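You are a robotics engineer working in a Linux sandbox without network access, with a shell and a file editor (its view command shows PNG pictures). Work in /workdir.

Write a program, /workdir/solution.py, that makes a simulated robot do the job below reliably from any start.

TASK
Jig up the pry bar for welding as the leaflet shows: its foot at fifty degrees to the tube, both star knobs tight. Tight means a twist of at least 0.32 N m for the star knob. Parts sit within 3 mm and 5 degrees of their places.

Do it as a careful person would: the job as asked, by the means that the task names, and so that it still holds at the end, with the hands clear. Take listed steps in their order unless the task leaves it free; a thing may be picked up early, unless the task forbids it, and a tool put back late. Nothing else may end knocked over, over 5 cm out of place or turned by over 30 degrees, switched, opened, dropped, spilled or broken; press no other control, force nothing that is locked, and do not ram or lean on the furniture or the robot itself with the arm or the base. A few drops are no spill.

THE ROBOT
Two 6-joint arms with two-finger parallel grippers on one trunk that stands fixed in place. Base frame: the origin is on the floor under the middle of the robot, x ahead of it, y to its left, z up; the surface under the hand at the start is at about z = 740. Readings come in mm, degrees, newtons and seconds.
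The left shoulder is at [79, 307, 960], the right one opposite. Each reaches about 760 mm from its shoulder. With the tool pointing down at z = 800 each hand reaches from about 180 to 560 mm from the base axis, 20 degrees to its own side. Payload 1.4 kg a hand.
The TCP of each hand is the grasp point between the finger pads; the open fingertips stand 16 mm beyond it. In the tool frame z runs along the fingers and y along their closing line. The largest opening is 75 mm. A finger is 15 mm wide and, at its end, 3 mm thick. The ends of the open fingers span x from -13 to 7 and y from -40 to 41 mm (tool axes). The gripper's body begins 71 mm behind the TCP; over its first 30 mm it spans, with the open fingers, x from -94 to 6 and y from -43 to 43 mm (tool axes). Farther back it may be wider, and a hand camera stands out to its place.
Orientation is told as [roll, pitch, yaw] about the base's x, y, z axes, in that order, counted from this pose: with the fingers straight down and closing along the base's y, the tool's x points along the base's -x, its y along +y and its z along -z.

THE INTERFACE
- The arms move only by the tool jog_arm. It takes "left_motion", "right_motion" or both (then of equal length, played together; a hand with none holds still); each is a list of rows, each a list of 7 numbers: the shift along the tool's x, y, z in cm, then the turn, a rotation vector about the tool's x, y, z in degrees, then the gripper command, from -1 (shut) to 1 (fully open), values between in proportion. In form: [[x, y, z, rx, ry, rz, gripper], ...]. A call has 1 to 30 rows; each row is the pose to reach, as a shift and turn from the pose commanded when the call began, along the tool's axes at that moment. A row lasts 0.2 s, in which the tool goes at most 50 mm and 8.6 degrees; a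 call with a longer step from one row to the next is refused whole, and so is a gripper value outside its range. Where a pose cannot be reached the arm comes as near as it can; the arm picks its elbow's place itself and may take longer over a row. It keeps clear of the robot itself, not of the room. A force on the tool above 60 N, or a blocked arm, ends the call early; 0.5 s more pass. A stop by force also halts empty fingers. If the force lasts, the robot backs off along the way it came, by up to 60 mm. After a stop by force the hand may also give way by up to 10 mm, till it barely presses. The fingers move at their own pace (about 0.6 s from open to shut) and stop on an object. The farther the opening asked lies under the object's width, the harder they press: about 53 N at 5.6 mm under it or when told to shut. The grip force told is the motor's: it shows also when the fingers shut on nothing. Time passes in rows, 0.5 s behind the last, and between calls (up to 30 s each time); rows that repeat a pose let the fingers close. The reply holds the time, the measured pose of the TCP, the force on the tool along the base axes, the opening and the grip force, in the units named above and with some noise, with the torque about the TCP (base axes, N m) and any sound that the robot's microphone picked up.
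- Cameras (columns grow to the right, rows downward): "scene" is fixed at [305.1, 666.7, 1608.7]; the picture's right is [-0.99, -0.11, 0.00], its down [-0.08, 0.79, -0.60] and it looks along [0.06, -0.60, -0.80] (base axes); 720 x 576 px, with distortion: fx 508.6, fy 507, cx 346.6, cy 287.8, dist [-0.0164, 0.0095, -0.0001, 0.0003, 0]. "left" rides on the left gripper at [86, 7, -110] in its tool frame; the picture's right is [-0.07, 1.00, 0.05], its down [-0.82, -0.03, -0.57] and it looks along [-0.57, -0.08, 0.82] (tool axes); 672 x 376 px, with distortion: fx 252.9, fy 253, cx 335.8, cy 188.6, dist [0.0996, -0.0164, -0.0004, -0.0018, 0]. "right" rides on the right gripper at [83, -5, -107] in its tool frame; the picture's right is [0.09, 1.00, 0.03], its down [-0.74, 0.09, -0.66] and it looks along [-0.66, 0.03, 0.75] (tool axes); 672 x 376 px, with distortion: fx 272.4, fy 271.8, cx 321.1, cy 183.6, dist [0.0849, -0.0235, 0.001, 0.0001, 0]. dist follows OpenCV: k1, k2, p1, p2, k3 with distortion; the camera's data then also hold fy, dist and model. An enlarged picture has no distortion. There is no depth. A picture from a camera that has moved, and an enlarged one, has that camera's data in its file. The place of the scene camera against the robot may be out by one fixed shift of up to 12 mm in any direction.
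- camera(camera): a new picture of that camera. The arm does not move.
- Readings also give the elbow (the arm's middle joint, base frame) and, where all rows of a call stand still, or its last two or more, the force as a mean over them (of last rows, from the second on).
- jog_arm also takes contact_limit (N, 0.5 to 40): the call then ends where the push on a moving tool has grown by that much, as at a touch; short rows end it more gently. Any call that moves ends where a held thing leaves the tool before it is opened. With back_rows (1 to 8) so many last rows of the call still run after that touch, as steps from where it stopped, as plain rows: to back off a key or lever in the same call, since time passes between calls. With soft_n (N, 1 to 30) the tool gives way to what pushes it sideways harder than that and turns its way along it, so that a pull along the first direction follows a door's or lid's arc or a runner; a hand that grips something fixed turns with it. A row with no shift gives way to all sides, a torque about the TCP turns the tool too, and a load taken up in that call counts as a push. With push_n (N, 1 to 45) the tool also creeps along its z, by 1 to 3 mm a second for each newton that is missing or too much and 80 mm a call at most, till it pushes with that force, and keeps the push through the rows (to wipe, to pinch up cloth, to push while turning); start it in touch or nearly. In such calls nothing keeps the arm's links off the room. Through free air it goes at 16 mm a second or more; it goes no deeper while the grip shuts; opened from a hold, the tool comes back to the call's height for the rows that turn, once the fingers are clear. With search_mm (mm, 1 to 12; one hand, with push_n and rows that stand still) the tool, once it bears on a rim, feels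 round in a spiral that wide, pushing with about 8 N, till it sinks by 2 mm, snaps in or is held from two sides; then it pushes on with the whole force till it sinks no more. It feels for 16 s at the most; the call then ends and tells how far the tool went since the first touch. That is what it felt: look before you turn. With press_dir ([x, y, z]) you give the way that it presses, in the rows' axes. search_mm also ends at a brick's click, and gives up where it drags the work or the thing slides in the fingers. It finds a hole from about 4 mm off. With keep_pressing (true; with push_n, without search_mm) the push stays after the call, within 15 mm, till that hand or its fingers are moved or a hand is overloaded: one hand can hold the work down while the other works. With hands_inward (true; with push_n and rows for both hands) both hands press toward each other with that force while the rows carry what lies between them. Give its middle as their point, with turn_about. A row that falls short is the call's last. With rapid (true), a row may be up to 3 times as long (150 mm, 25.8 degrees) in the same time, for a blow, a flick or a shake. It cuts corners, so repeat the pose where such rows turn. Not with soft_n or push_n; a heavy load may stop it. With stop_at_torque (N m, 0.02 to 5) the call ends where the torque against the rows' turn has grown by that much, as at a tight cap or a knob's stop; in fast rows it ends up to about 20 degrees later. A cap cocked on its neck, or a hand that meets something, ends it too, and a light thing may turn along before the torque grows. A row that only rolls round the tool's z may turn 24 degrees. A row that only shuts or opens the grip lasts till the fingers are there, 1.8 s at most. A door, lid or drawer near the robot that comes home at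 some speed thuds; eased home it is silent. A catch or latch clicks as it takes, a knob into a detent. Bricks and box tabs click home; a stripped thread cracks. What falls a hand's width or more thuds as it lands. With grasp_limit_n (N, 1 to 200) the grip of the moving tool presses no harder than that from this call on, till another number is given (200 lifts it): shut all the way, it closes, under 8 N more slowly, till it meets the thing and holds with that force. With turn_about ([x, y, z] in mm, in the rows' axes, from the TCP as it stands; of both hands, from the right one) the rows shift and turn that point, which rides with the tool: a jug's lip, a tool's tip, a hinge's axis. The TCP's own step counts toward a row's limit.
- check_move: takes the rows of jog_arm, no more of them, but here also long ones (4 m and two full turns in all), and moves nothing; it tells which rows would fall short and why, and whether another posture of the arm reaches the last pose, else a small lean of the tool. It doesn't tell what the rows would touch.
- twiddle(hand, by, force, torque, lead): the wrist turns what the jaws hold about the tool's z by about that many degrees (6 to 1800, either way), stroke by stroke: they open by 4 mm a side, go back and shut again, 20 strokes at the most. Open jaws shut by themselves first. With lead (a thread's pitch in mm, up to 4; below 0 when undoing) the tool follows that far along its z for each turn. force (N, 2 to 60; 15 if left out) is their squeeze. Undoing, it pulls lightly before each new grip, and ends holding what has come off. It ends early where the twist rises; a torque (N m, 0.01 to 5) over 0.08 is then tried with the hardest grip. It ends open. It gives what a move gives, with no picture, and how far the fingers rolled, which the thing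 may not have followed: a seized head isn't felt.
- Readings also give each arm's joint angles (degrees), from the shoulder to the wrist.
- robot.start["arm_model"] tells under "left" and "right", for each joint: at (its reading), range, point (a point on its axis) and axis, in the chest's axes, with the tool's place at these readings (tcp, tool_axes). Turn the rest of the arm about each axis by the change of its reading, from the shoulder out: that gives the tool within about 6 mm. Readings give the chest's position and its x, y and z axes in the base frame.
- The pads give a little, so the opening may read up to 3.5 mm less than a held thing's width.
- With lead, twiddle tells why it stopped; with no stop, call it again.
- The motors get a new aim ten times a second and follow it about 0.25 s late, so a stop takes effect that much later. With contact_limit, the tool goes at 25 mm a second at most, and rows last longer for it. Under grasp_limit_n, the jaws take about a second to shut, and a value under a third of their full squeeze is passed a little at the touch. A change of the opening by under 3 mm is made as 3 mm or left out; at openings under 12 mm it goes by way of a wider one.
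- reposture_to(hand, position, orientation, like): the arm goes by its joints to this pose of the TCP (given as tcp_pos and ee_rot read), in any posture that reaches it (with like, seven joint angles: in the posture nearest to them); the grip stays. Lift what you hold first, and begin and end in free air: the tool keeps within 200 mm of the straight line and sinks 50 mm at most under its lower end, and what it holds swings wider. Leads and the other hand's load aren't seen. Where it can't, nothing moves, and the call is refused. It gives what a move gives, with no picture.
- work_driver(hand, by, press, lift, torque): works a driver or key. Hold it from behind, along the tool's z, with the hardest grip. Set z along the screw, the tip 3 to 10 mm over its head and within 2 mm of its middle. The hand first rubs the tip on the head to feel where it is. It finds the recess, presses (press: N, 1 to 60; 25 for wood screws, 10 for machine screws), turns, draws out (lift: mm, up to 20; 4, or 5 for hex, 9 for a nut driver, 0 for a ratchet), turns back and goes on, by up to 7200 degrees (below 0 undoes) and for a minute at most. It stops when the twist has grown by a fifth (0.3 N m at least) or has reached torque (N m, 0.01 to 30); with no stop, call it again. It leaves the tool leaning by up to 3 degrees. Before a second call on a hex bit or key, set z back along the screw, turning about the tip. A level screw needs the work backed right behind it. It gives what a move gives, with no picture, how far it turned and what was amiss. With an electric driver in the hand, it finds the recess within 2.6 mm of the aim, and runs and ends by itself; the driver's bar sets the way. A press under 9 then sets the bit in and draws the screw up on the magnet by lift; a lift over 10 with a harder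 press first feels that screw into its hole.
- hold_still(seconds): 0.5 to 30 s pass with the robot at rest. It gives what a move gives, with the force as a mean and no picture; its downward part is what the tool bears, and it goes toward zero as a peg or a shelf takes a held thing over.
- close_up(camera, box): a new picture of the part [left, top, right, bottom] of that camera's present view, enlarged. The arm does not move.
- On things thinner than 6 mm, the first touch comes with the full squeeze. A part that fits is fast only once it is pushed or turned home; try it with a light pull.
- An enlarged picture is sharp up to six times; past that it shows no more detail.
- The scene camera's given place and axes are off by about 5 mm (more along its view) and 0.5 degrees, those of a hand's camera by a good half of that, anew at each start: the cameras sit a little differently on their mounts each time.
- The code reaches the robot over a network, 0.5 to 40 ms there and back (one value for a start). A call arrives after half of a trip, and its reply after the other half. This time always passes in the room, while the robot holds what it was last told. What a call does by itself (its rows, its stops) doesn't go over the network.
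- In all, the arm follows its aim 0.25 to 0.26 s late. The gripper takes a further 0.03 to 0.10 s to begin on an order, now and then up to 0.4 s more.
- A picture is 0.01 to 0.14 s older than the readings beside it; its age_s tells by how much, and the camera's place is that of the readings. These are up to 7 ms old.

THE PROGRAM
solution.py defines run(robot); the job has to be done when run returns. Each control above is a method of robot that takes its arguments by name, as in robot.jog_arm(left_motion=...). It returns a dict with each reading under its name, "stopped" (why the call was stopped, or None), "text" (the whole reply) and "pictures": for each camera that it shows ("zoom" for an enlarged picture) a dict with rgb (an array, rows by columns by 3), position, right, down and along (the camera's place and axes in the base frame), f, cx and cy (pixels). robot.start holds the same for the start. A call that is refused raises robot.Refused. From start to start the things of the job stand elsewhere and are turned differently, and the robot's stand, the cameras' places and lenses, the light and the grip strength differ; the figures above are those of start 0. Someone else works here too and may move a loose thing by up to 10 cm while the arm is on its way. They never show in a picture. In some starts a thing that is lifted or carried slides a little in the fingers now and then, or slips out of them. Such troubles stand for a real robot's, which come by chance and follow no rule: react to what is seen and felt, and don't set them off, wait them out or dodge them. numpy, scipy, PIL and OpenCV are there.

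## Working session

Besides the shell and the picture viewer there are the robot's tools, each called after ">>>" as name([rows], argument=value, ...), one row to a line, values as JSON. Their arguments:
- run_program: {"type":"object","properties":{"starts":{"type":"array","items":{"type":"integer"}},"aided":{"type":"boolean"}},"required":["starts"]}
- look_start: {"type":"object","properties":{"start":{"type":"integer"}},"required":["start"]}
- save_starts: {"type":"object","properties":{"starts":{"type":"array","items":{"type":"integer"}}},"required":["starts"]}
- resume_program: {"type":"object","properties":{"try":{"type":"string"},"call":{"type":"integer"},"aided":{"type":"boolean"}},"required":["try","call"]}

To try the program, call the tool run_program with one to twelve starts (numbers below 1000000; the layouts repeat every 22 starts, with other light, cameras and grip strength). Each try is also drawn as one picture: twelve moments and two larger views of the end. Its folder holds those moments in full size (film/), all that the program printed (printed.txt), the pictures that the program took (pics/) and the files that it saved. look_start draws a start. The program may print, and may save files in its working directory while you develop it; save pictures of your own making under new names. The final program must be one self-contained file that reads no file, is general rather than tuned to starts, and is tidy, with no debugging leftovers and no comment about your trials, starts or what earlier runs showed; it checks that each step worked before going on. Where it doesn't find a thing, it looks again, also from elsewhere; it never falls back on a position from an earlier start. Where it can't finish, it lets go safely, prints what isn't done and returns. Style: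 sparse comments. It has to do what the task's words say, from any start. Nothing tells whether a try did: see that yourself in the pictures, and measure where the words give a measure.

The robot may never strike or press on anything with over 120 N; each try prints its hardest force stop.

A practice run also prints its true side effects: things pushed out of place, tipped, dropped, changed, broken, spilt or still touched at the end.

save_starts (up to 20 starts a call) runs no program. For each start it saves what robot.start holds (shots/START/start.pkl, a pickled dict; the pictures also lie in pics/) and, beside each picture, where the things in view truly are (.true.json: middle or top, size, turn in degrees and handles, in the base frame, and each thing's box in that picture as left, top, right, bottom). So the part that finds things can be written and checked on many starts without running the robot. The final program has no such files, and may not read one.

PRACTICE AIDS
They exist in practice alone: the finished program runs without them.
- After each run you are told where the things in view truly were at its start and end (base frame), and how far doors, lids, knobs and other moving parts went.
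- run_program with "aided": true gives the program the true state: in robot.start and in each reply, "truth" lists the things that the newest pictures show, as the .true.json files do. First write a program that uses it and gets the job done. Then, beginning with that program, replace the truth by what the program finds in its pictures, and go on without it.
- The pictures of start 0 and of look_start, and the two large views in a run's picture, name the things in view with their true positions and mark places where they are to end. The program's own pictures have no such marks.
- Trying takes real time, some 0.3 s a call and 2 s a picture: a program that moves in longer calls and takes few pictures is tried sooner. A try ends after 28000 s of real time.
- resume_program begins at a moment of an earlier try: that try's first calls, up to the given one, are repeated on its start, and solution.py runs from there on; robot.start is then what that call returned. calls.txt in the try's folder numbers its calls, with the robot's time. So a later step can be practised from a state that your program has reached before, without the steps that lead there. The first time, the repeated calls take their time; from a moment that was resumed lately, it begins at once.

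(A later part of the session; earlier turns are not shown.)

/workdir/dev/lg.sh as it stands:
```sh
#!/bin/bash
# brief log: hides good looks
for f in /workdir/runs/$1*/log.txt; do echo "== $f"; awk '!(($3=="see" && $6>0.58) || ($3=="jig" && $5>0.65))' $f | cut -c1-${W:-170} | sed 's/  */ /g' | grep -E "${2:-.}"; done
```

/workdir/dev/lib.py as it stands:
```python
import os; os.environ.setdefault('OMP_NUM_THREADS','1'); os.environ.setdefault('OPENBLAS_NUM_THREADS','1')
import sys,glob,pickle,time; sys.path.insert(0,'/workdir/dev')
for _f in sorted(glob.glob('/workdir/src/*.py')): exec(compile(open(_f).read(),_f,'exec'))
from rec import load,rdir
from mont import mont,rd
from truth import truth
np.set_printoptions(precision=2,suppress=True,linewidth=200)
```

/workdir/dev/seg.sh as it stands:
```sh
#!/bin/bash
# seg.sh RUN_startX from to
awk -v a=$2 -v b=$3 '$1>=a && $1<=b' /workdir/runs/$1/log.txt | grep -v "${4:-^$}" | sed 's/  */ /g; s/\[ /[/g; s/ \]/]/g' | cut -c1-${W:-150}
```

>>> run_program(starts=[93,90,91,92,94,95,96,98,101,103,105,107], aided=true)

```text
start 93: the program ran to its end; ended at 1480 s after 1169 calls; force stops 0; side effects: none; picture: runs/041_start93/film.png
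truly, at the start (base frame, mm): jig plate middle [506.0, 42.0, 786.0], turned 179.0 degrees; stop pin middle [316.0, -214.0, 768.0], turned -76.0 degrees; stop pin middle [377.0, -114.0, 768.0], turned -148.0 degrees; stop pin middle [571.0, -143.0, 768.0], turned 37.0 degrees; tube saddle middle [308.0, -322.0, 766.0], turned 80.0 degrees; clamp strap middle [569.0, -284.0, 782.0], turned -99.0 degrees; tube saddle middle [551.0, -220.0, 771.0], turned 81.0 degrees; clamp strap middle [559.0, -344.0, 782.0], turned -99.0 degrees; copper chill block middle [625.0, -232.0, 765.0], turned 72.0 degrees; angle block middle [454.0, -314.0, 770.0], turned -101.0 degrees; handle tube middle [588.0, 469.0, 780.0], turned -179.0 degrees; steel sleeve middle [577.0, 327.0, 775.0], turned 143.0 degrees; forged bar foot middle [484.0, 373.0, 779.0], turned 126.0 degrees; star knob middle [611.0, 347.0, 769.0], turned -65.0 degrees; star knob middle [684.0, 292.0, 769.0], turned -26.0 degrees; bar parts board middle [583.0, 393.0, 759.0], turned -105.0 degrees
truly, at the end (base frame, mm): jig plate middle [509.0, 40.0, 786.0], turned 178.0 degrees; stop pin middle [366.0, 76.0, 780.0], turned 172.0 degrees; stop pin middle [430.0, 125.0, 780.0], turned 14.0 degrees; stop pin middle [680.0, 80.0, 780.0], turned 25.0 degrees; tube saddle middle [626.0, 81.0, 779.0], turned 178.0 degrees; clamp strap middle [626.0, 47.0, 789.0], turned 178.0 degrees; tube saddle middle [543.0, 84.0, 779.0], turned 178.0 degrees; clamp strap middle [541.0, 49.0, 789.0], turned -180.0 degrees; copper chill block middle [482.0, 86.0, 773.0], turned 161.0 degrees; angle block middle [398.0, 35.0, 778.0], turned 179.0 degrees; handle tube middle [532.0, 84.0, 794.0], turned 178.0 degrees; steel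 sleeve middle [482.0, 86.0, 801.0], turned 118.0 degrees; forged bar foot middle [383.0, 76.0, 792.0], turned -131.0 degrees; star knob middle [541.0, 45.0, 823.0], turned 137.0 degrees; star knob middle [625.0, 42.0, 823.0], turned 178.0 degrees; jig parts board middle [500.0, -273.0, 772.0], turned -99.0 degrees

start 90: the program ran to its end; ended at 811 s after 753 calls; force stops 0; side effects: jig strap1 is still touched; picture: runs/041_start90/film.png
truly, at the start (base frame, mm): jig plate middle [406.0, 227.0, 780.0], turned -88.0 degrees; stop pin middle [392.0, -165.0, 766.0], turned 88.0 degrees; stop pin middle [336.0, -236.0, 761.0], turned -1.0 degrees; stop pin middle [304.0, -84.0, 761.0], turned 147.0 degrees; tube saddle middle [487.0, 15.0, 753.0], turned -85.0 degrees; clamp strap middle [585.0, -125.0, 775.0], turned -89.0 degrees; tube saddle middle [556.0, -62.0, 765.0], turned 85.0 degrees; clamp strap middle [638.0, -170.0, 754.0], turned -97.0 degrees; copper chill block middle [633.0, -61.0, 758.0], turned 81.0 degrees; angle block middle [436.0, -273.0, 755.0], turned 170.0 degrees; handle tube middle [320.0, 619.0, 772.0], turned 14.0 degrees; steel sleeve middle [350.0, 505.0, 767.0], turned -70.0 degrees; forged bar foot middle [273.0, 492.0, 772.0], turned -37.0 degrees; star knob middle [408.0, 515.0, 761.0], turned -43.0 degrees; star knob middle [438.0, 578.0, 761.0], turned 38.0 degrees; bar parts board middle [355.0, 560.0, 751.0], turned -80.0 degrees
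truly, at the end (base frame, mm): jig plate middle [406.0, 227.0, 780.0], turned -88.0 degrees; stop pin middle [379.0, 76.0, 774.0], turned 172.0 degrees; stop pin middle [323.0, 139.0, 774.0], turned 132.0 degrees; stop pin middle [353.0, 402.0, 774.0], turned -134.0 degrees; tube saddle middle [358.0, 259.0, 772.0], turned 92.0 degrees; clamp strap middle [390.0, 347.0, 783.0], turned -88.0 degrees; tube saddle middle [355.0, 346.0, 772.0], turned 92.0 degrees; clamp strap middle [346.0, 5.0, 849.0], turned -156.0 degrees; copper chill block middle [361.0, 196.0, 766.0], turned 113.0 degrees; angle block middle [419.0, 112.0, 771.0], turned -88.0 degrees; handle tube middle [359.0, 249.0, 789.0], turned -88.0 degrees; steel sleeve middle [361.0, 198.0, 796.0], turned -143.0 degrees; forged bar foot middle [377.0, 94.0, 786.0], turned -38.0 degrees; star knob middle [408.0, 515.0, 761.0], turned -43.0 degrees; star knob middle [438.0, 578.0, 761.0], turned 38.0 degrees; jig parts board middle [513.0, -125.0, 765.0], turned -89.0 degrees

start 91: the program ran to its end; ended at 1211 s after 889 calls; force stops 0; side effects: none; picture: runs/041_start91/film.png
truly, at the start (base frame, mm): jig plate middle [433.0, 184.0, 779.0], turned -98.0 degrees; stop pin middle [313.0, -40.0, 761.0], turned -128.0 degrees; stop pin middle [247.0, -51.0, 761.0], turned -47.0 degrees; tube saddle middle [360.0, -105.0, 764.0], turned 101.0 degrees; clamp strap middle [485.0, -145.0, 775.0], turned -79.0 degrees; tube saddle middle [445.0, -89.0, 764.0], turned 101.0 degrees; clamp strap middle [497.0, -207.0, 775.0], turned -79.0 degrees; copper chill block middle [521.0, -75.0, 758.0], turned -111.0 degrees; angle block middle [383.0, -215.0, 763.0], turned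 -79.0 degrees; handle tube middle [457.0, 596.0, 771.0], turned -3.0 degrees; steel sleeve middle [435.0, 510.0, 766.0], turned -42.0 degrees; forged bar foot middle [338.0, 477.0, 771.0], turned 19.0 degrees; star knob middle [516.0, 515.0, 760.0], turned -177.0 degrees; star knob middle [585.0, 489.0, 760.0], turned 119.0 degrees; jig parts board middle [414.0, -159.0, 764.0], turned -79.0 degrees; bar parts board middle [440.0, 533.0, 750.0], turned -84.0 degrees
truly, at the end (base frame, mm): jig plate middle [433.0, 184.0, 779.0], turned -98.0 degrees; stop pin middle [412.0, 366.0, 773.0], turned -4.0 degrees; stop pin middle [335.0, 112.0, 773.0], turned -117.0 degrees; stop pin middle [379.0, 40.0, 773.0], turned 77.0 degrees; tube saddle middle [404.0, 310.0, 772.0], turned -98.0 degrees; clamp strap middle [439.0, 305.0, 782.0], turned -98.0 degrees; tube saddle middle [391.0, 224.0, 772.0], turned -98.0 degrees; clamp strap middle [427.0, 219.0, 782.0], turned -98.0 degrees; copper chill block middle [383.0, 161.0, 765.0], turned -73.0 degrees; angle block middle [425.0, 68.0, 771.0], turned -98.0 degrees; handle tube middle [390.0, 213.0, 788.0], turned -98.0 degrees; steel sleeve middle [383.0, 162.0, 795.0], turned 91.0 degrees; forged bar foot middle [381.0, 58.0, 785.0], turned -48.0 degrees; star knob middle [444.0, 304.0, 818.0], turned 75.0 degrees; star knob middle [432.0, 218.0, 818.0], turned 81.0 degrees; bar parts board middle [440.0, 533.0, 750.0], turned -84.0 degrees

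start 92: the program ran to its end; ended at 1318 s after 1017 calls; force stops 0; side effects: none; picture: runs/041_start92/film.png
truly, at the start (base frame, mm): jig plate middle [533.0, 104.0, 789.0], turned -87.0 degrees; stop pin middle [322.0, -174.0, 771.0], turned 170.0 degrees; stop pin middle [435.0, -328.0, 771.0], turned 11.0 degrees; stop pin middle [628.0, -323.0, 771.0], turned 39.0 degrees; tube saddle middle [470.0, -161.0, 774.0], turned 69.0 degrees; clamp strap middle [545.0, -262.0, 784.0], turned -115.0 degrees; tube saddle middle [545.0, -196.0, 774.0], turned 65.0 degrees; clamp strap middle [523.0, -373.0, 770.0], turned -154.0 degrees; copper chill block middle [612.0, -227.0, 768.0], turned -134.0 degrees; angle block middle [427.0, -259.0, 773.0], turned -115.0 degrees; handle tube middle [579.0, 497.0, 782.0], turned -16.0 degrees; steel sleeve middle [557.0, 391.0, 777.0], turned 75.0 degrees; forged bar foot middle [518.0, 450.0, 782.0], turned -8.0 degrees; star knob middle [630.0, 358.0, 771.0], turned -42.0 degrees; star knob middle [673.0, 326.0, 771.0], turned -14.0 degrees; jig parts board middle [482.0, -233.0, 774.0], turned -115.0 degrees
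truly, at the end (base frame, mm): jig plate middle [533.0, 104.0, 789.0], turned -87.0 degrees; stop pin middle [454.0, 20.0, 783.0], turned 110.0 degrees; stop pin middle [509.0, -40.0, 783.0], turned 58.0 degrees; stop pin middle [480.0, 270.0, 783.0], turned 25.0 degrees; tube saddle middle [483.0, 218.0, 781.0], turned 93.0 degrees; clamp strap middle [521.0, 136.0, 791.0], turned -86.0 degrees; tube saddle middle [487.0, 135.0, 781.0], turned 93.0 degrees; clamp strap middle [517.0, 219.0, 791.0], turned -87.0 degrees; copper chill block middle [490.0, 75.0, 775.0], turned -174.0 degrees; angle block middle [546.0, -5.0, 780.0], turned -87.0 degrees; handle tube middle [487.0, 124.0, 797.0], turned -87.0 degrees; steel sleeve middle [490.0, 75.0, 803.0], turned -149.0 degrees; forged bar foot middle [507.0, -22.0, 794.0], turned -36.0 degrees; star knob middle [521.0, 219.0, 825.0], turned -57.0 degrees; star knob middle [525.0, 136.0, 825.0], turned -25.0 degrees

start 94: the program ran to its end; ended at 935 s after 827 calls; force stops 0; side effects: none; picture: runs/041_start94/film.png
truly, at the start (base frame, mm): jig plate middle [492.0, 226.0, 771.0], turned -176.0 degrees; stop pin middle [447.0, 101.0, 740.0], turned 14.0 degrees; stop pin middle [389.0, 60.0, 752.0], turned -89.0 degrees; stop pin middle [480.0, -154.0, 752.0], turned -77.0 degrees; tube saddle middle [500.0, 33.0, 756.0], turned 103.0 degrees; clamp strap middle [627.0, -1.0, 766.0], turned -77.0 degrees; tube saddle middle [584.0, 53.0, 756.0], turned 103.0 degrees; clamp strap middle [696.0, -74.0, 741.0], turned 100.0 degrees; copper chill block middle [659.0, 71.0, 749.0], turned -55.0 degrees; angle block middle [528.0, -76.0, 755.0], turned -77.0 degrees; handle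 tube middle [384.0, 707.0, 766.0], turned 7.0 degrees; steel sleeve middle [371.0, 589.0, 760.0], turned 64.0 degrees; forged bar foot middle [301.0, 588.0, 765.0], turned -61.0 degrees; star knob middle [430.0, 631.0, 754.0], turned -18.0 degrees; star knob middle [520.0, 542.0, 754.0], turned 115.0 degrees; bar parts board middle [401.0, 627.0, 743.0], turned -89.0 degrees
truly, at the end (base frame, mm): jig plate middle [492.0, 226.0, 771.0], turned -176.0 degrees; stop pin middle [341.0, 250.0, 765.0], turned -156.0 degrees; stop pin middle [403.0, 307.0, 765.0], turned 36.0 degrees; stop pin middle [665.0, 284.0, 765.0], turned -29.0 degrees; tube saddle middle [523.0, 275.0, 763.0], turned 3.0 degrees; clamp strap middle [525.0, 239.0, 774.0], turned -177.0 degrees; tube saddle middle [610.0, 280.0, 763.0], turned -176.0 degrees; clamp strap middle [696.0, -74.0, 741.0], turned 100.0 degrees; copper chill block middle [461.0, 271.0, 757.0], turned -151.0 degrees; angle block middle [379.0, 211.0, 763.0], turned -177.0 degrees; handle tube middle [513.0, 274.0, 780.0], turned -177.0 degrees; steel sleeve middle [462.0, 272.0, 787.0], turned -124.0 degrees; forged bar foot middle [359.0, 250.0, 777.0], turned -126.0 degrees; star knob middle [430.0, 631.0, 754.0], turned -18.0 degrees; star knob middle [520.0, 542.0, 754.0], turned 115.0 degrees

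start 95: the program ran to its end; ended at 1504 s after 1151 calls; force stops 0; side effects: none; picture: runs/041_start95/film.png
truly, at the start (base frame, mm): jig plate middle [541.0, 54.0, 779.0], turned -94.0 degrees; stop pin middle [477.0, -152.0, 749.0], turned -13.0 degrees; stop pin middle [679.0, -383.0, 761.0], turned 89.0 degrees; stop pin middle [429.0, -147.0, 756.0], turned -52.0 degrees; tube saddle middle [475.0, -211.0, 764.0], turned 82.0 degrees; clamp strap middle [577.0, -287.0, 775.0], turned -98.0 degrees; tube saddle middle [559.0, -223.0, 764.0], turned 82.0 degrees; clamp strap middle [575.0, -366.0, 754.0], turned -158.0 degrees; copper chill block middle [632.0, -234.0, 758.0], turned 29.0 degrees; angle block middle [406.0, -379.0, 756.0], turned -17.0 degrees; handle tube middle [541.0, 456.0, 772.0], turned 164.0 degrees; steel sleeve middle [530.0, 395.0, 767.0], turned 125.0 degrees; forged bar foot middle [516.0, 318.0, 772.0], turned 101.0 degrees; star knob middle [577.0, 386.0, 761.0], turned 119.0 degrees; star knob middle [658.0, 332.0, 761.0], turned -6.0 degrees; bar parts board middle [561.0, 392.0, 751.0], turned -98.0 degrees
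truly, at the end (base frame, mm): jig plate middle [541.0, 54.0, 779.0], turned -94.0 degrees; stop pin middle [509.0, 227.0, 773.0], turned 160.0 degrees; stop pin middle [498.0, -88.0, 773.0], turned 35.0 degrees; stop pin middle [452.0, -21.0, 773.0], turned -124.0 degrees; tube saddle middle [499.0, 90.0, 772.0], turned 86.0 degrees; clamp strap middle [533.0, 88.0, 782.0], turned -94.0 degrees; tube saddle middle [506.0, 173.0, 772.0], turned -94.0 degrees; clamp strap middle [539.0, 171.0, 782.0], turned -95.0 degrees; angle block middle [541.0, -57.0, 771.0], turned -94.0 degrees; handle tube middle [499.0, 80.0, 788.0], turned -94.0 degrees; steel sleeve middle [495.0, 30.0, 794.0], turned 143.0 degrees; forged bar foot middle [500.0, -70.0, 785.0], turned -44.0 degrees; star knob middle [544.0, 171.0, 816.0], turned 84.0 degrees; star knob middle [538.0, 87.0, 816.0], turned -178.0 degrees; bar parts board middle [561.0, 392.0, 751.0], turned -98.0 degrees

start 96: the program ran to its end; ended at 1202 s after 958 calls; force stops 0; side effects: none; picture: runs/041_start96/film.png
truly, at the start (base frame, mm): jig plate middle [460.0, -6.0, 784.0], turned -99.0 degrees; stop pin middle [252.0, -235.0, 765.0], turned 118.0 degrees; stop pin middle [316.0, -160.0, 753.0], turned 170.0 degrees; stop pin middle [454.0, -493.0, 753.0], turned 166.0 degrees; tube saddle middle [374.0, -260.0, 769.0], turned -109.0 degrees; clamp strap middle [471.0, -349.0, 779.0], turned -104.0 degrees; tube saddle middle [458.0, -281.0, 769.0], turned 76.0 degrees; clamp strap middle [456.0, -410.0, 779.0], turned -104.0 degrees; copper chill block middle [533.0, -300.0, 763.0], turned -72.0 degrees; angle block middle [318.0, -438.0, 760.0], turned -28.0 degrees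; handle tube middle [577.0, 362.0, 778.0], turned 170.0 degrees; steel sleeve middle [565.0, 289.0, 772.0], turned 159.0 degrees; forged bar foot middle [400.0, 280.0, 777.0], turned 53.0 degrees; star knob middle [635.0, 251.0, 766.0], turned -22.0 degrees; star knob middle [703.0, 259.0, 766.0], turned -138.0 degrees; bar parts board middle [574.0, 329.0, 756.0], turned -103.0 degrees
truly, at the end (base frame, mm): jig plate middle [460.0, -6.0, 784.0], turned -99.0 degrees; stop pin middle [362.0, -77.0, 778.0], turned 114.0 degrees; stop pin middle [405.0, -148.0, 778.0], turned -4.0 degrees; stop pin middle [441.0, 175.0, 778.0], turned 82.0 degrees; tube saddle middle [433.0, 120.0, 777.0], turned -99.0 degrees; clamp strap middle [468.0, 115.0, 787.0], turned -99.0 degrees; tube saddle middle [420.0, 34.0, 777.0], turned 81.0 degrees; clamp strap middle [455.0, 29.0, 787.0], turned -99.0 degrees; copper chill block middle [410.0, -28.0, 770.0], turned -161.0 degrees; angle block middle [451.0, -121.0, 776.0], turned -99.0 degrees; handle tube middle [417.0, 24.0, 793.0], turned -99.0 degrees; steel sleeve middle [409.0, -27.0, 800.0], turned -63.0 degrees; forged bar foot middle [408.0, -131.0, 790.0], turned -49.0 degrees; star knob middle [473.0, 114.0, 822.0], turned -107.0 degrees; star knob middle [460.0, 28.0, 822.0], turned -178.0 degrees; jig parts board middle [401.0, -331.0, 769.0], turned -104.0 degrees

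start 98: the program ran to its end; ended at 1179 s after 958 calls; force stops 0; side effects: none; picture: runs/041_start98/film.png
truly, at the start (base frame, mm): jig plate middle [525.0, 102.0, 788.0], turned -74.0 degrees; stop pin middle [554.0, -112.0, 769.0], turned -104.0 degrees; stop pin middle [469.0, -279.0, 774.0], turned -169.0 degrees; stop pin middle [504.0, -137.0, 769.0], turned -129.0 degrees; tube saddle middle [394.0, -163.0, 767.0], turned 2.0 degrees; clamp strap middle [649.0, -204.0, 783.0], turned -63.0 degrees; tube saddle middle [594.0, -161.0, 772.0], turned 117.0 degrees; clamp strap middle [677.0, -261.0, 783.0], turned -63.0 degrees; copper chill block middle [664.0, -126.0, 766.0], turned -157.0 degrees; angle block middle [443.0, -376.0, 763.0], turned -48.0 degrees; handle tube middle [366.0, 471.0, 781.0], turned 179.0 degrees; steel sleeve middle [417.0, 358.0, 776.0], turned 30.0 degrees; forged bar foot middle [292.0, 310.0, 780.0], turned 79.0 degrees; star knob middle [452.0, 391.0, 769.0], turned -89.0 degrees; star knob middle [523.0, 421.0, 769.0], turned -166.0 degrees; jig parts board middle [584.0, -237.0, 773.0], turned -63.0 degrees
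truly, at the end (base frame, mm): jig plate middle [525.0, 102.0, 788.0], turned -74.0 degrees; stop pin middle [432.0, 260.0, 782.0], turned -82.0 degrees; stop pin middle [465.0, -4.0, 782.0], turned 105.0 degrees; stop pin middle [535.0, -51.0, 782.0], turned -138.0 degrees; tube saddle middle [447.0, 206.0, 780.0], turned -74.0 degrees; clamp strap middle [506.0, 132.0, 791.0], turned -75.0 degrees; tube saddle middle [471.0, 122.0, 780.0], turned 106.0 degrees; clamp strap middle [482.0, 216.0, 791.0], turned -73.0 degrees; copper chill block middle [489.0, 62.0, 774.0], turned 158.0 degrees; angle block middle [565.0, -6.0, 779.0], turned -74.0 degrees; handle tube middle [475.0, 112.0, 797.0], turned -73.0 degrees; steel sleeve middle [489.0, 62.0, 804.0], turned 111.0 degrees; forged bar foot middle [530.0, -33.0, 794.0], turned -24.0 degrees; star knob middle [510.0, 133.0, 826.0], turned 114.0 degrees; star knob middle [486.0, 217.0, 826.0], turned 20.0 degrees

start 101: the program ran to its end; ended at 1344 s after 1023 calls; force stops 0; side effects: none; picture: runs/041_start101/film.png
truly, at the start (base frame, mm): jig plate middle [497.0, 126.0, 783.0], turned -77.0 degrees; stop pin middle [414.0, -140.0, 769.0], turned -176.0 degrees; stop pin middle [701.0, -190.0, 764.0], turned 168.0 degrees; stop pin middle [543.0, -83.0, 752.0], turned 154.0 degrees; tube saddle middle [491.0, -146.0, 767.0], turned 176.0 degrees; clamp strap middle [605.0, -212.0, 778.0], turned -91.0 degrees; tube saddle middle [577.0, -149.0, 767.0], turned 89.0 degrees; clamp strap middle [668.0, -308.0, 753.0], turned -56.0 degrees; copper chill block middle [654.0, -150.0, 761.0], turned 73.0 degrees; angle block middle [491.0, -258.0, 766.0], turned -91.0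 degrees; handle tube middle [431.0, 498.0, 772.0], turned 31.0 degrees; steel sleeve middle [482.0, 391.0, 771.0], turned 43.0 degrees; forged bar foot middle [329.0, 373.0, 776.0], turned 179.0 degrees; star knob middle [464.0, 456.0, 765.0], turned 102.0 degrees; star knob middle [541.0, 446.0, 765.0], turned 73.0 degrees; bar parts board middle [421.0, 457.0, 755.0], turned -83.0 degrees
truly, at the end (base frame, mm): jig plate middle [498.0, 126.0, 783.0], turned -77.0 degrees; stop pin middle [433.0, 25.0, 777.0], turned 133.0 degrees; stop pin middle [499.0, -27.0, 777.0], turned -78.0 degrees; stop pin middle [415.0, 287.0, 777.0], turned 78.0 degrees; tube saddle middle [426.0, 232.0, 775.0], turned -78.0 degrees; clamp strap middle [480.0, 156.0, 786.0], turned -78.0 degrees; tube saddle middle [446.0, 148.0, 775.0], turned 103.0 degrees; clamp strap middle [462.0, 241.0, 786.0], turned -77.0 degrees; copper chill block middle [459.0, 87.0, 769.0], turned 38.0 degrees; angle block middle [531.0, 16.0, 774.0], turned -77.0 degrees; handle tube middle [448.0, 136.0, 791.0], turned -77.0 degrees; steel sleeve middle [460.0, 86.0, 798.0], turned -13.0 degrees; forged bar foot middle [495.0, -10.0, 789.0], turned -27.0 degrees; star knob middle [466.0, 241.0, 821.0], turned 64.0 degrees; star knob middle [485.0, 157.0, 821.0], turned 128.0 degrees; bar parts board middle [421.0, 457.0, 755.0], turned -83.0 degrees

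start 103: the program ran to its end; ended at 1489 s after 1149 calls; force stops 0; side effects: none; picture: runs/041_start103/film.png
truly, at the start (base frame, mm): jig plate middle [532.0, 15.0, 777.0], turned 80.0 degrees; stop pin middle [291.0, -196.0, 775.0], turned 47.0 degrees; stop pin middle [270.0, -332.0, 775.0], turned 38.0 degrees; stop pin middle [332.0, -156.0, 757.0], turned -180.0 degrees; tube saddle middle [604.0, -435.0, 755.0], turned -125.0 degrees; clamp strap middle [507.0, -317.0, 772.0], turned -100.0 degrees; tube saddle middle [488.0, -246.0, 761.0], turned 80.0 degrees; clamp strap middle [496.0, -383.0, 772.0], turned -100.0 degrees; copper chill block middle [570.0, -260.0, 754.0], turned -141.0 degrees; angle block middle [379.0, -349.0, 759.0], turned -100.0 degrees; handle tube middle [554.0, 430.0, 766.0], turned 18.0 degrees; steel sleeve middle [555.0, 328.0, 762.0], turned -37.0 degrees; forged bar foot middle [445.0, 323.0, 768.0], turned 162.0 degrees; star knob middle [603.0, 322.0, 756.0], turned -42.0 degrees; star knob middle [648.0, 367.0, 756.0], turned 133.0 degrees; bar parts board middle [560.0, 371.0, 745.0], turned -94.0 degrees
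truly, at the end (base frame, mm): jig plate middle [532.0, 15.0, 777.0], turned 80.0 degrees; stop pin middle [594.0, 166.0, 770.0], turned -130.0 degrees; stop pin middle [639.0, 88.0, 770.0], turned 100.0 degrees; stop pin middle [549.0, -179.0, 770.0], turned -32.0 degrees; tube saddle middle [575.0, -29.0, 769.0], turned -100.0 degrees; clamp strap middle [521.0, -114.0, 780.0], turned 80.0 degrees; tube saddle middle [559.0, -120.0, 769.0], turned 80.0 degrees; clamp strap middle [537.0, -23.0, 780.0], turned 80.0 degrees; copper chill block middle [587.0, 37.0, 762.0], turned 151.0 degrees; angle block middle [544.0, 137.0, 768.0], turned 81.0 degrees; handle tube middle [576.0, -17.0, 786.0], turned 81.0 degrees; steel sleeve middle [586.0, 37.0, 794.0], turned -24.0 degrees; forged bar foot middle [591.0, 149.0, 783.0], turned 133.0 degrees; star knob middle [532.0, -22.0, 818.0], turned 51.0 degrees; star knob middle [516.0, -113.0, 818.0], turned 139.0 degrees; jig parts board middle [431.0, -304.0, 761.0], turned -100.0 degrees

start 105: the program ran to its end; ended at 1208 s after 932 calls; force stops 0; side effects: none; picture: runs/041_start105/film.png
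truly, at the start (base frame, mm): jig plate middle [458.0, 80.0, 788.0], turned -85.0 degrees; stop pin middle [348.0, -185.0, 770.0], turned 171.0 degrees; stop pin middle [676.0, -238.0, 770.0], turned -61.0 degrees; stop pin middle [371.0, -341.0, 770.0], turned 97.0 degrees; tube saddle middle [461.0, -137.0, 762.0], turned -78.0 degrees; clamp strap middle [587.0, -251.0, 783.0], turned -79.0 degrees; tube saddle middle [548.0, -197.0, 773.0], turned 101.0 degrees; clamp strap middle [647.0, -298.0, 763.0], turned -91.0 degrees; copper chill block middle [621.0, -184.0, 767.0], turned 87.0 degrees; angle block middle [489.0, -318.0, 772.0], turned -79.0 degrees; handle tube middle [360.0, 467.0, 783.0], turned -176.0 degrees; steel sleeve middle [376.0, 363.0, 777.0], turned 109.0 degrees; forged bar foot middle [319.0, 363.0, 782.0], turned 141.0 degrees; star knob middle [428.0, 350.0, 771.0], turned 6.0 degrees; star knob middle [510.0, 392.0, 771.0], turned 167.0 degrees; bar parts board middle [380.0, 401.0, 761.0], turned -82.0 degrees
truly, at the end (base frame, mm): jig plate middle [458.0, 80.0, 788.0], turned -85.0 degrees; stop pin middle [382.0, -8.0, 782.0], turned 169.0 degrees; stop pin middle [399.0, 244.0, 782.0], turned -45.0 degrees; stop pin middle [439.0, -66.0, 782.0], turned 61.0 degrees; tube saddle middle [403.0, 191.0, 780.0], turned -85.0 degrees; clamp strap middle [445.0, 111.0, 790.0], turned -85.0 degrees; tube saddle middle [411.0, 108.0, 780.0], turned 95.0 degrees; clamp strap middle [437.0, 194.0, 790.0], turned -85.0 degrees; copper chill block middle [416.0, 48.0, 774.0], turned 149.0 degrees; angle block middle [476.0, -29.0, 779.0], turned -84.0 degrees; handle tube middle [412.0, 98.0, 796.0], turned -85.0 degrees; steel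 sleeve middle [417.0, 49.0, 803.0], turned -59.0 degrees; forged bar foot middle [438.0, -50.0, 793.0], turned -35.0 degrees; star knob middle [442.0, 195.0, 824.0], turned -82.0 degrees; star knob middle [449.0, 112.0, 824.0], turned 108.0 degrees; jig parts board middle [518.0, -264.0, 773.0], turned -79.0 degrees

start 107: the program ran to its end; ended at 1353 s after 1029 calls; force stops 0; side effects: none; picture: runs/041_start107/film.png
truly, at the start (base frame, mm): jig plate middle [429.0, 193.0, 785.0], turned -83.0 degrees; stop pin middle [310.0, -129.0, 784.0], turned -15.0 degrees; stop pin middle [415.0, -48.0, 784.0], turned -71.0 degrees; stop pin middle [317.0, -329.0, 751.0], turned 3.0 degrees; tube saddle middle [421.0, -89.0, 768.0], turned 93.0 degrees; clamp strap middle [551.0, -152.0, 780.0], turned -87.0 degrees; tube saddle middle [516.0, -84.0, 768.0], turned 87.0 degrees; clamp strap middle [590.0, -232.0, 757.0], turned -158.0 degrees; copper chill block middle [601.0, -80.0, 761.0], turned 17.0 degrees; angle block middle [429.0, -212.0, 767.0], turned -87.0 degrees; handle tube middle [345.0, 587.0, 777.0], turned -161.0 degrees; steel sleeve middle [367.0, 514.0, 771.0], turned -23.0 degrees; forged bar foot middle [282.0, 461.0, 777.0], turned -153.0 degrees; star knob middle [409.0, 460.0, 764.0], turned 49.0 degrees; star knob middle [487.0, 501.0, 764.0], turned -176.0 degrees; jig parts board middle [472.0, -155.0, 769.0], turned -87.0 degrees
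truly, at the end (base frame, mm): jig plate middle [429.0, 193.0, 785.0], turned -83.0 degrees; stop pin middle [346.0, 90.0, 778.0], turned 47.0 degrees; stop pin middle [412.0, 26.0, 778.0], turned -104.0 degrees; stop pin middle [356.0, 379.0, 778.0], turned 46.0 degrees; tube saddle middle [363.0, 318.0, 777.0], turned 97.0 degrees; clamp strap middle [413.0, 229.0, 788.0], turned -84.0 degrees; tube saddle middle [375.0, 224.0, 777.0], turned 97.0 degrees; clamp strap middle [402.0, 323.0, 788.0], turned -84.0 degrees; copper chill block middle [383.0, 155.0, 770.0], turned 58.0 degrees; angle block middle [453.0, 68.0, 776.0], turned -83.0 degrees; handle tube middle [376.0, 212.0, 795.0], turned -83.0 degrees; steel sleeve middle [383.0, 156.0, 802.0], turned 157.0 degrees; forged bar foot middle [409.0, 46.0, 792.0], turned -34.0 degrees; star knob middle [407.0, 323.0, 827.0], turned -119.0 degrees; star knob middle [418.0, 229.0, 827.0], turned 18.0 degrees; jig parts board middle [468.0, -156.0, 769.0], turned -87.0 degrees
```

```bash
cd /workdir && ls runs | tail -20 && df -h . | tail -1
```

```text
039_start80
039_start82
039_start84
039_start88
039_start93
039_start97
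039_start99
040_start97
041_start101
041_start103
041_start105
041_start107
041_start90
041_start91
041_start92
041_start93
041_start94
041_start95
041_start96
041_start98
/dev/vda        252G   53G   29G  66% /
```

```bash
cd /workdir && (cd dev && python score.py 041); W=130 dev/lg.sh 041 '[A-Z]{3}|>|File|Error' | grep -v "TIGHT\|torque grew\|BLOCKED\|NOJIG\|STOCK.*\[\]\|LOOKED.*\[\]\|MOVED 0" | head -150
```

```text
41_101 14 max 1.7 tilt 0 tu 1.5,-0.4,-0.7/0 sl 1.2,0.4,-0.5/0 fo 0.3,-0.4,0.2/0 st 0.4/-1 1.0/0 kz 0.1 0.1
41_103 14 max 1.7 tilt 0 tu 0.5,1.1,-0.4/1 sl -0.1,0.5,0.4/0 fo 1.4,-1.0,-0.2/3 st 0.5/0 0.7/0 kz 0.3 0.3
41_105 14 max 1.5 tilt 0 tu -0.1,0.5,-0.1/0 sl -0.7,1.3,0.5/0 fo 1.3,-0.6,-0.2/0 st 0.5/0 0.6/0 kz -0.2 -0.2
41_107 14 max 1.3 tilt 0 tu -0.1,0.4,0.2/0 sl -0.6,0.8,-0.2/0 fo -1.2,-0.2,0.5/-1 st 0.9/-1 0.5/-1 kz 0.1 0.1
041_91 14 max 0.8 tilt 0 tu 0.1,0.0,-0.3/0 sl -0.7,0.3,-0.1/0 fo -0.7,0.0,-0.3/0 st 0.6/0 0.5/0 kz 0.3 0.3
041_92 14 max 0.9 tilt 0 tu 0.2,-0.3,-0.0/0 sl -0.4,0.2,-0.5/0 fo -0.8,0.1,-0.2/1 st 0.5/1 0.5/0 kz -0.0 -0.0
041_93 14 max 0.9 tilt 0 tu 0.2,0.1,-0.7/0 sl 0.2,-0.4,-0.2/0 fo -0.3,-0.4,0.2/1 st 0.9/0 0.7/2 kz 0.1 0.1
041_95 13 max 1.2 tilt 0 tu -0.7,0.9,0.3/0 sl -0.7,0.8,-0.2/0 fo -0.1,0.6,0.2/0 st 0.9/0 0.7/-1 kz -0.0 -0.0
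041_96 14 max 1.3 tilt 0 tu -0.3,-1.0,-0.0/0 sl -0.6,-1.2,0.2/0 fo 0.0,0.2,-0.0/0 st 0.5/0 0.3/0 kz -0.3 -0.3
041_98 14 max 1.1 tilt 0 tu -0.2,1.0,0.2/1 sl -0.5,0.7,0.4/0 fo -0.4,1.0,0.2/0 st 0.4/-1 0.5/1 kz -0.3 -0.3
== /workdir/runs/041_start101/log.txt
 631 683 MISFIT tube 2.9 mm 1.0 deg [-2.8 1. -0. ] E[-0.3 0.3 1.3] t0/0
 640 699 MISFIT tube 3.9 mm 1.7 deg [-3.1 -0.6 2.3] E[-0.7 -1.3 3.7] t1/0
1023 1344 END cpu 153 mem 349 14 2
== /workdir/runs/041_start103/log.txt
 933 1018 TROUBLE something keeps the fingers from the knob
1149 1488 END cpu 140 mem 290 14 2
== /workdir/runs/041_start105/log.txt
 932 1207 END cpu 125 mem 330 14 2
== /workdir/runs/041_start107/log.txt
 224 327 TROUBLE the pin is not where it was
 292 422 TROUBLE the pin is not where it was
 579 708 TROUBLE something holds the right hand up
 582 715 TROUBLE something holds the right hand up
 716 836 MISFIT strap 2.6 mm 5.3 deg [ 2.5 -0.3 0.3] E[ 2.7 -0.6 1.4] t1/0
1029 1353 END cpu 166 mem 350 14 2
== /workdir/runs/041_start90/log.txt
 738 797 > l left hand out of reach, approached as far as the arm can: row 4 (row 4: the arm would meet the other arm; shor
 739 797 TROUBLE the left arm was stopped: out of reach
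 740 799 > l left hand out of reach, approached as far as the arm can: row 1 (row 1: the arm would meet the other arm; shor
 741 799 TROUBLE the left arm was stopped: out of reach
 742 801 > l left hand out of reach, approached as far as the arm can: row 1 (row 1: the arm would meet the other arm; shor
 743 801 TROUBLE the left arm was stopped: out of reach
 743 801 PUT ASIDE
 744 803 > l left hand out of reach, approached as far as the arm can: row 1 (row 1: the arm would meet the other arm; shor
 745 803 TROUBLE the left arm was stopped: out of reach
 746 804 > l left hand out of reach, approached as far as the arm can: row 1 (row 1: the arm would meet the other arm; shor
 747 804 TROUBLE the left arm was stopped: out of reach
 748 806 > l left hand out of reach, approached as far as the arm can: row 1 (row 1: the arm would meet the other arm; shor
 749 806 TROUBLE the left arm was stopped: out of reach
 749 806 PUT ASIDE
 750 808 > l left hand out of reach, approached as far as the arm can: row 1 (row 1: the arm would meet the other arm; shor
 751 808 TROUBLE the left arm was stopped: out of reach
 752 809 > l left hand out of reach, approached as far as the arm can: row 1 (row 1: the arm would meet the other arm; shor
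 753 809 TROUBLE the left arm was stopped: out of reach
 753 809 CRASH DEV LIMIT
 753 809 END cpu 104 mem 305 11 0
== /workdir/runs/041_start91/log.txt
 889 1210 END cpu 135 mem 322 14 2
== /workdir/runs/041_start92/log.txt
 110 228 LOOKED [402. 230. 858.] 40 missing ['knob']
 110 228 STOCK boards 2 missing ['knob']
 323 417 > r stopped in row 4 (right hand): the held thing left the tool; the commanded pose is now the measured one
 324 419 TROUBLE the pin is not where it was
 344 456 LOOKED [ 655. -285. 831.] 114 missing ['knob']
 686 756 TROUBLE the strap is not where it was
 688 756 TROUBLE the strap is not where it was
 688 756 PUT ASIDE
 689 758 > r stopped in row 1 (right hand): the held thing left the tool; the commanded pose is now the measured one
 690 759 TROUBLE the strap is not where it was
 710 799 LOOKED [ 558. -264. 819.] 125 missing ['knob']
 855 968 TROUBLE no knob is to be seen
1017 1317 END cpu 182 mem 332 14 2
== /workdir/runs/041_start93/log.txt
 388 480 PLATE MOVED 1.5 mm 0.23 deg
 588 642 MISFIT pin 3.2 mm 0.0 deg [-3.2 0.4 -0. ] E[-1.9 1.2 -0.6] t0/6
 600 661 MISFIT pin 2.2 mm 5.2 deg [-1.2 -0.7 1.7] E[0.6 0. 1.2] t5/6
1057 1232 PLATE MOVED 1.5 mm 0.48 deg
1169 1480 END cpu 168 mem 339 14 2
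== /workdir/runs/041_start94/log.txt
 723 777 TROUBLE no strap can be brought to its place
 724 777 DRAG right strap [686. -92. 752.]
 724 777 TROUBLE the strap is out of reach
 767 832 TROUBLE no strap can be brought to its place
 783 875 TROUBLE no strap can be brought to its place
 784 875 DRAG right strap [687. -90. 752.]
 784 875 TROUBLE the strap is out of reach
 827 934 TROUBLE no strap can be brought to its place
 827 934 CRASH DEV LIMIT
 827 934 END cpu 131 mem 282 11 0
== /workdir/runs/041_start95/log.txt
 409 498 PUT ASIDE
 421 514 TROUBLE the block cannot be brought to its place as it is held
 606 670 TROUBLE something holds the right hand up
 609 674 TROUBLE something holds the right hand up
 613 684 TROUBLE something holds the right hand up
 613 684 PUT ASIDE
 663 750 TROUBLE something holds the left hand up
 666 754 TROUBLE something holds the left hand up
1151 1504 END cpu 137 mem 289 14 2
== /workdir/runs/041_start96/log.txt
 958 1201 END cpu 130 mem 281 14 2
== /workdir/runs/041_start98/log.txt
 324 392 MISFIT pin 2.5 mm 3.6 deg [-2.4 -0.7 0.4] E[-1.7 -1.8 0.2] t4/0
 326 397 PLATE MOVED 1.1 mm 0.29 deg
 337 410 PLATE MOVED 1.1 mm 0.33 deg
 592 652 TROUBLE something holds the right hand up
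 958 1179 END cpu 129 mem 345 14 2
```

```bash
cd /workdir; dev/seg.sh 041_start90 715 742 | cut -c1-420; echo ------; dev/seg.sh 041_start94 715 730 | cut -c1-300
```

```text
 718 772 see strap l 0.81 [0.8 0.] d [-0.1 -0.1 -0.7] [0.3 0.1 0.4] sc 0.0 L E[0.2 0.1 -0.1] t81/81
 718 772 hand over from left
 723 784 see strap l 0.77 [0.8 0.8] d [0.3 0.2 1.] [-0.3 0. -0.] sc 1.1 L E[-0.4 2.2 1.9] t174/175
 727 788 see strap r 0.78 [0.8 0.8] d [-0.9 -1.7 2.2] [-0.3 0.1 -0.1] sc 2.6 L E[-0.5 0. -0.1] t174/174
 730 790 see strap r 0.79 [0.8 0.8] d [-0. 0.6 0.8] [0.1 0.1 -0.] sc 2.6 L E[-1.3 0.3 -0.7] t174/174
 733 793 grasped 21.1 of 21.3 [0.8 -0.1 -0.7]
 737 796 see strap r 0.75 [0.7 0.8] d [-0.8 0.1 -1.] [-0.1 -0.1 -0.1] sc 1.8 L E[-0.4 0.7 -0.5] t175/175
 737 796 hand over from right
 738 797 > l left hand out of reach, approached as far as the arm can: row 4 (row 4: the arm would meet the other arm; shor
 739 797 TROUBLE the left arm was stopped: out of reach
 739 797 hand over from right
 740 799 > l left hand out of reach, approached as far as the arm can: row 1 (row 1: the arm would meet the other arm; shor
 741 799 TROUBLE the left arm was stopped: out of reach
 741 799 hand over from right
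 742 801 > l left hand out of reach, approached as far as the arm can: row 1 (row 1: the arm would meet the other arm; shor
------
 723 777 LOOKED [687. -91. 753.] 97 missing []
 723 777 TROUBLE no strap can be brought to its place
 724 777 DRAG right strap [686. -92. 752.]
 724 777 TROUBLE the strap is out of reach
```

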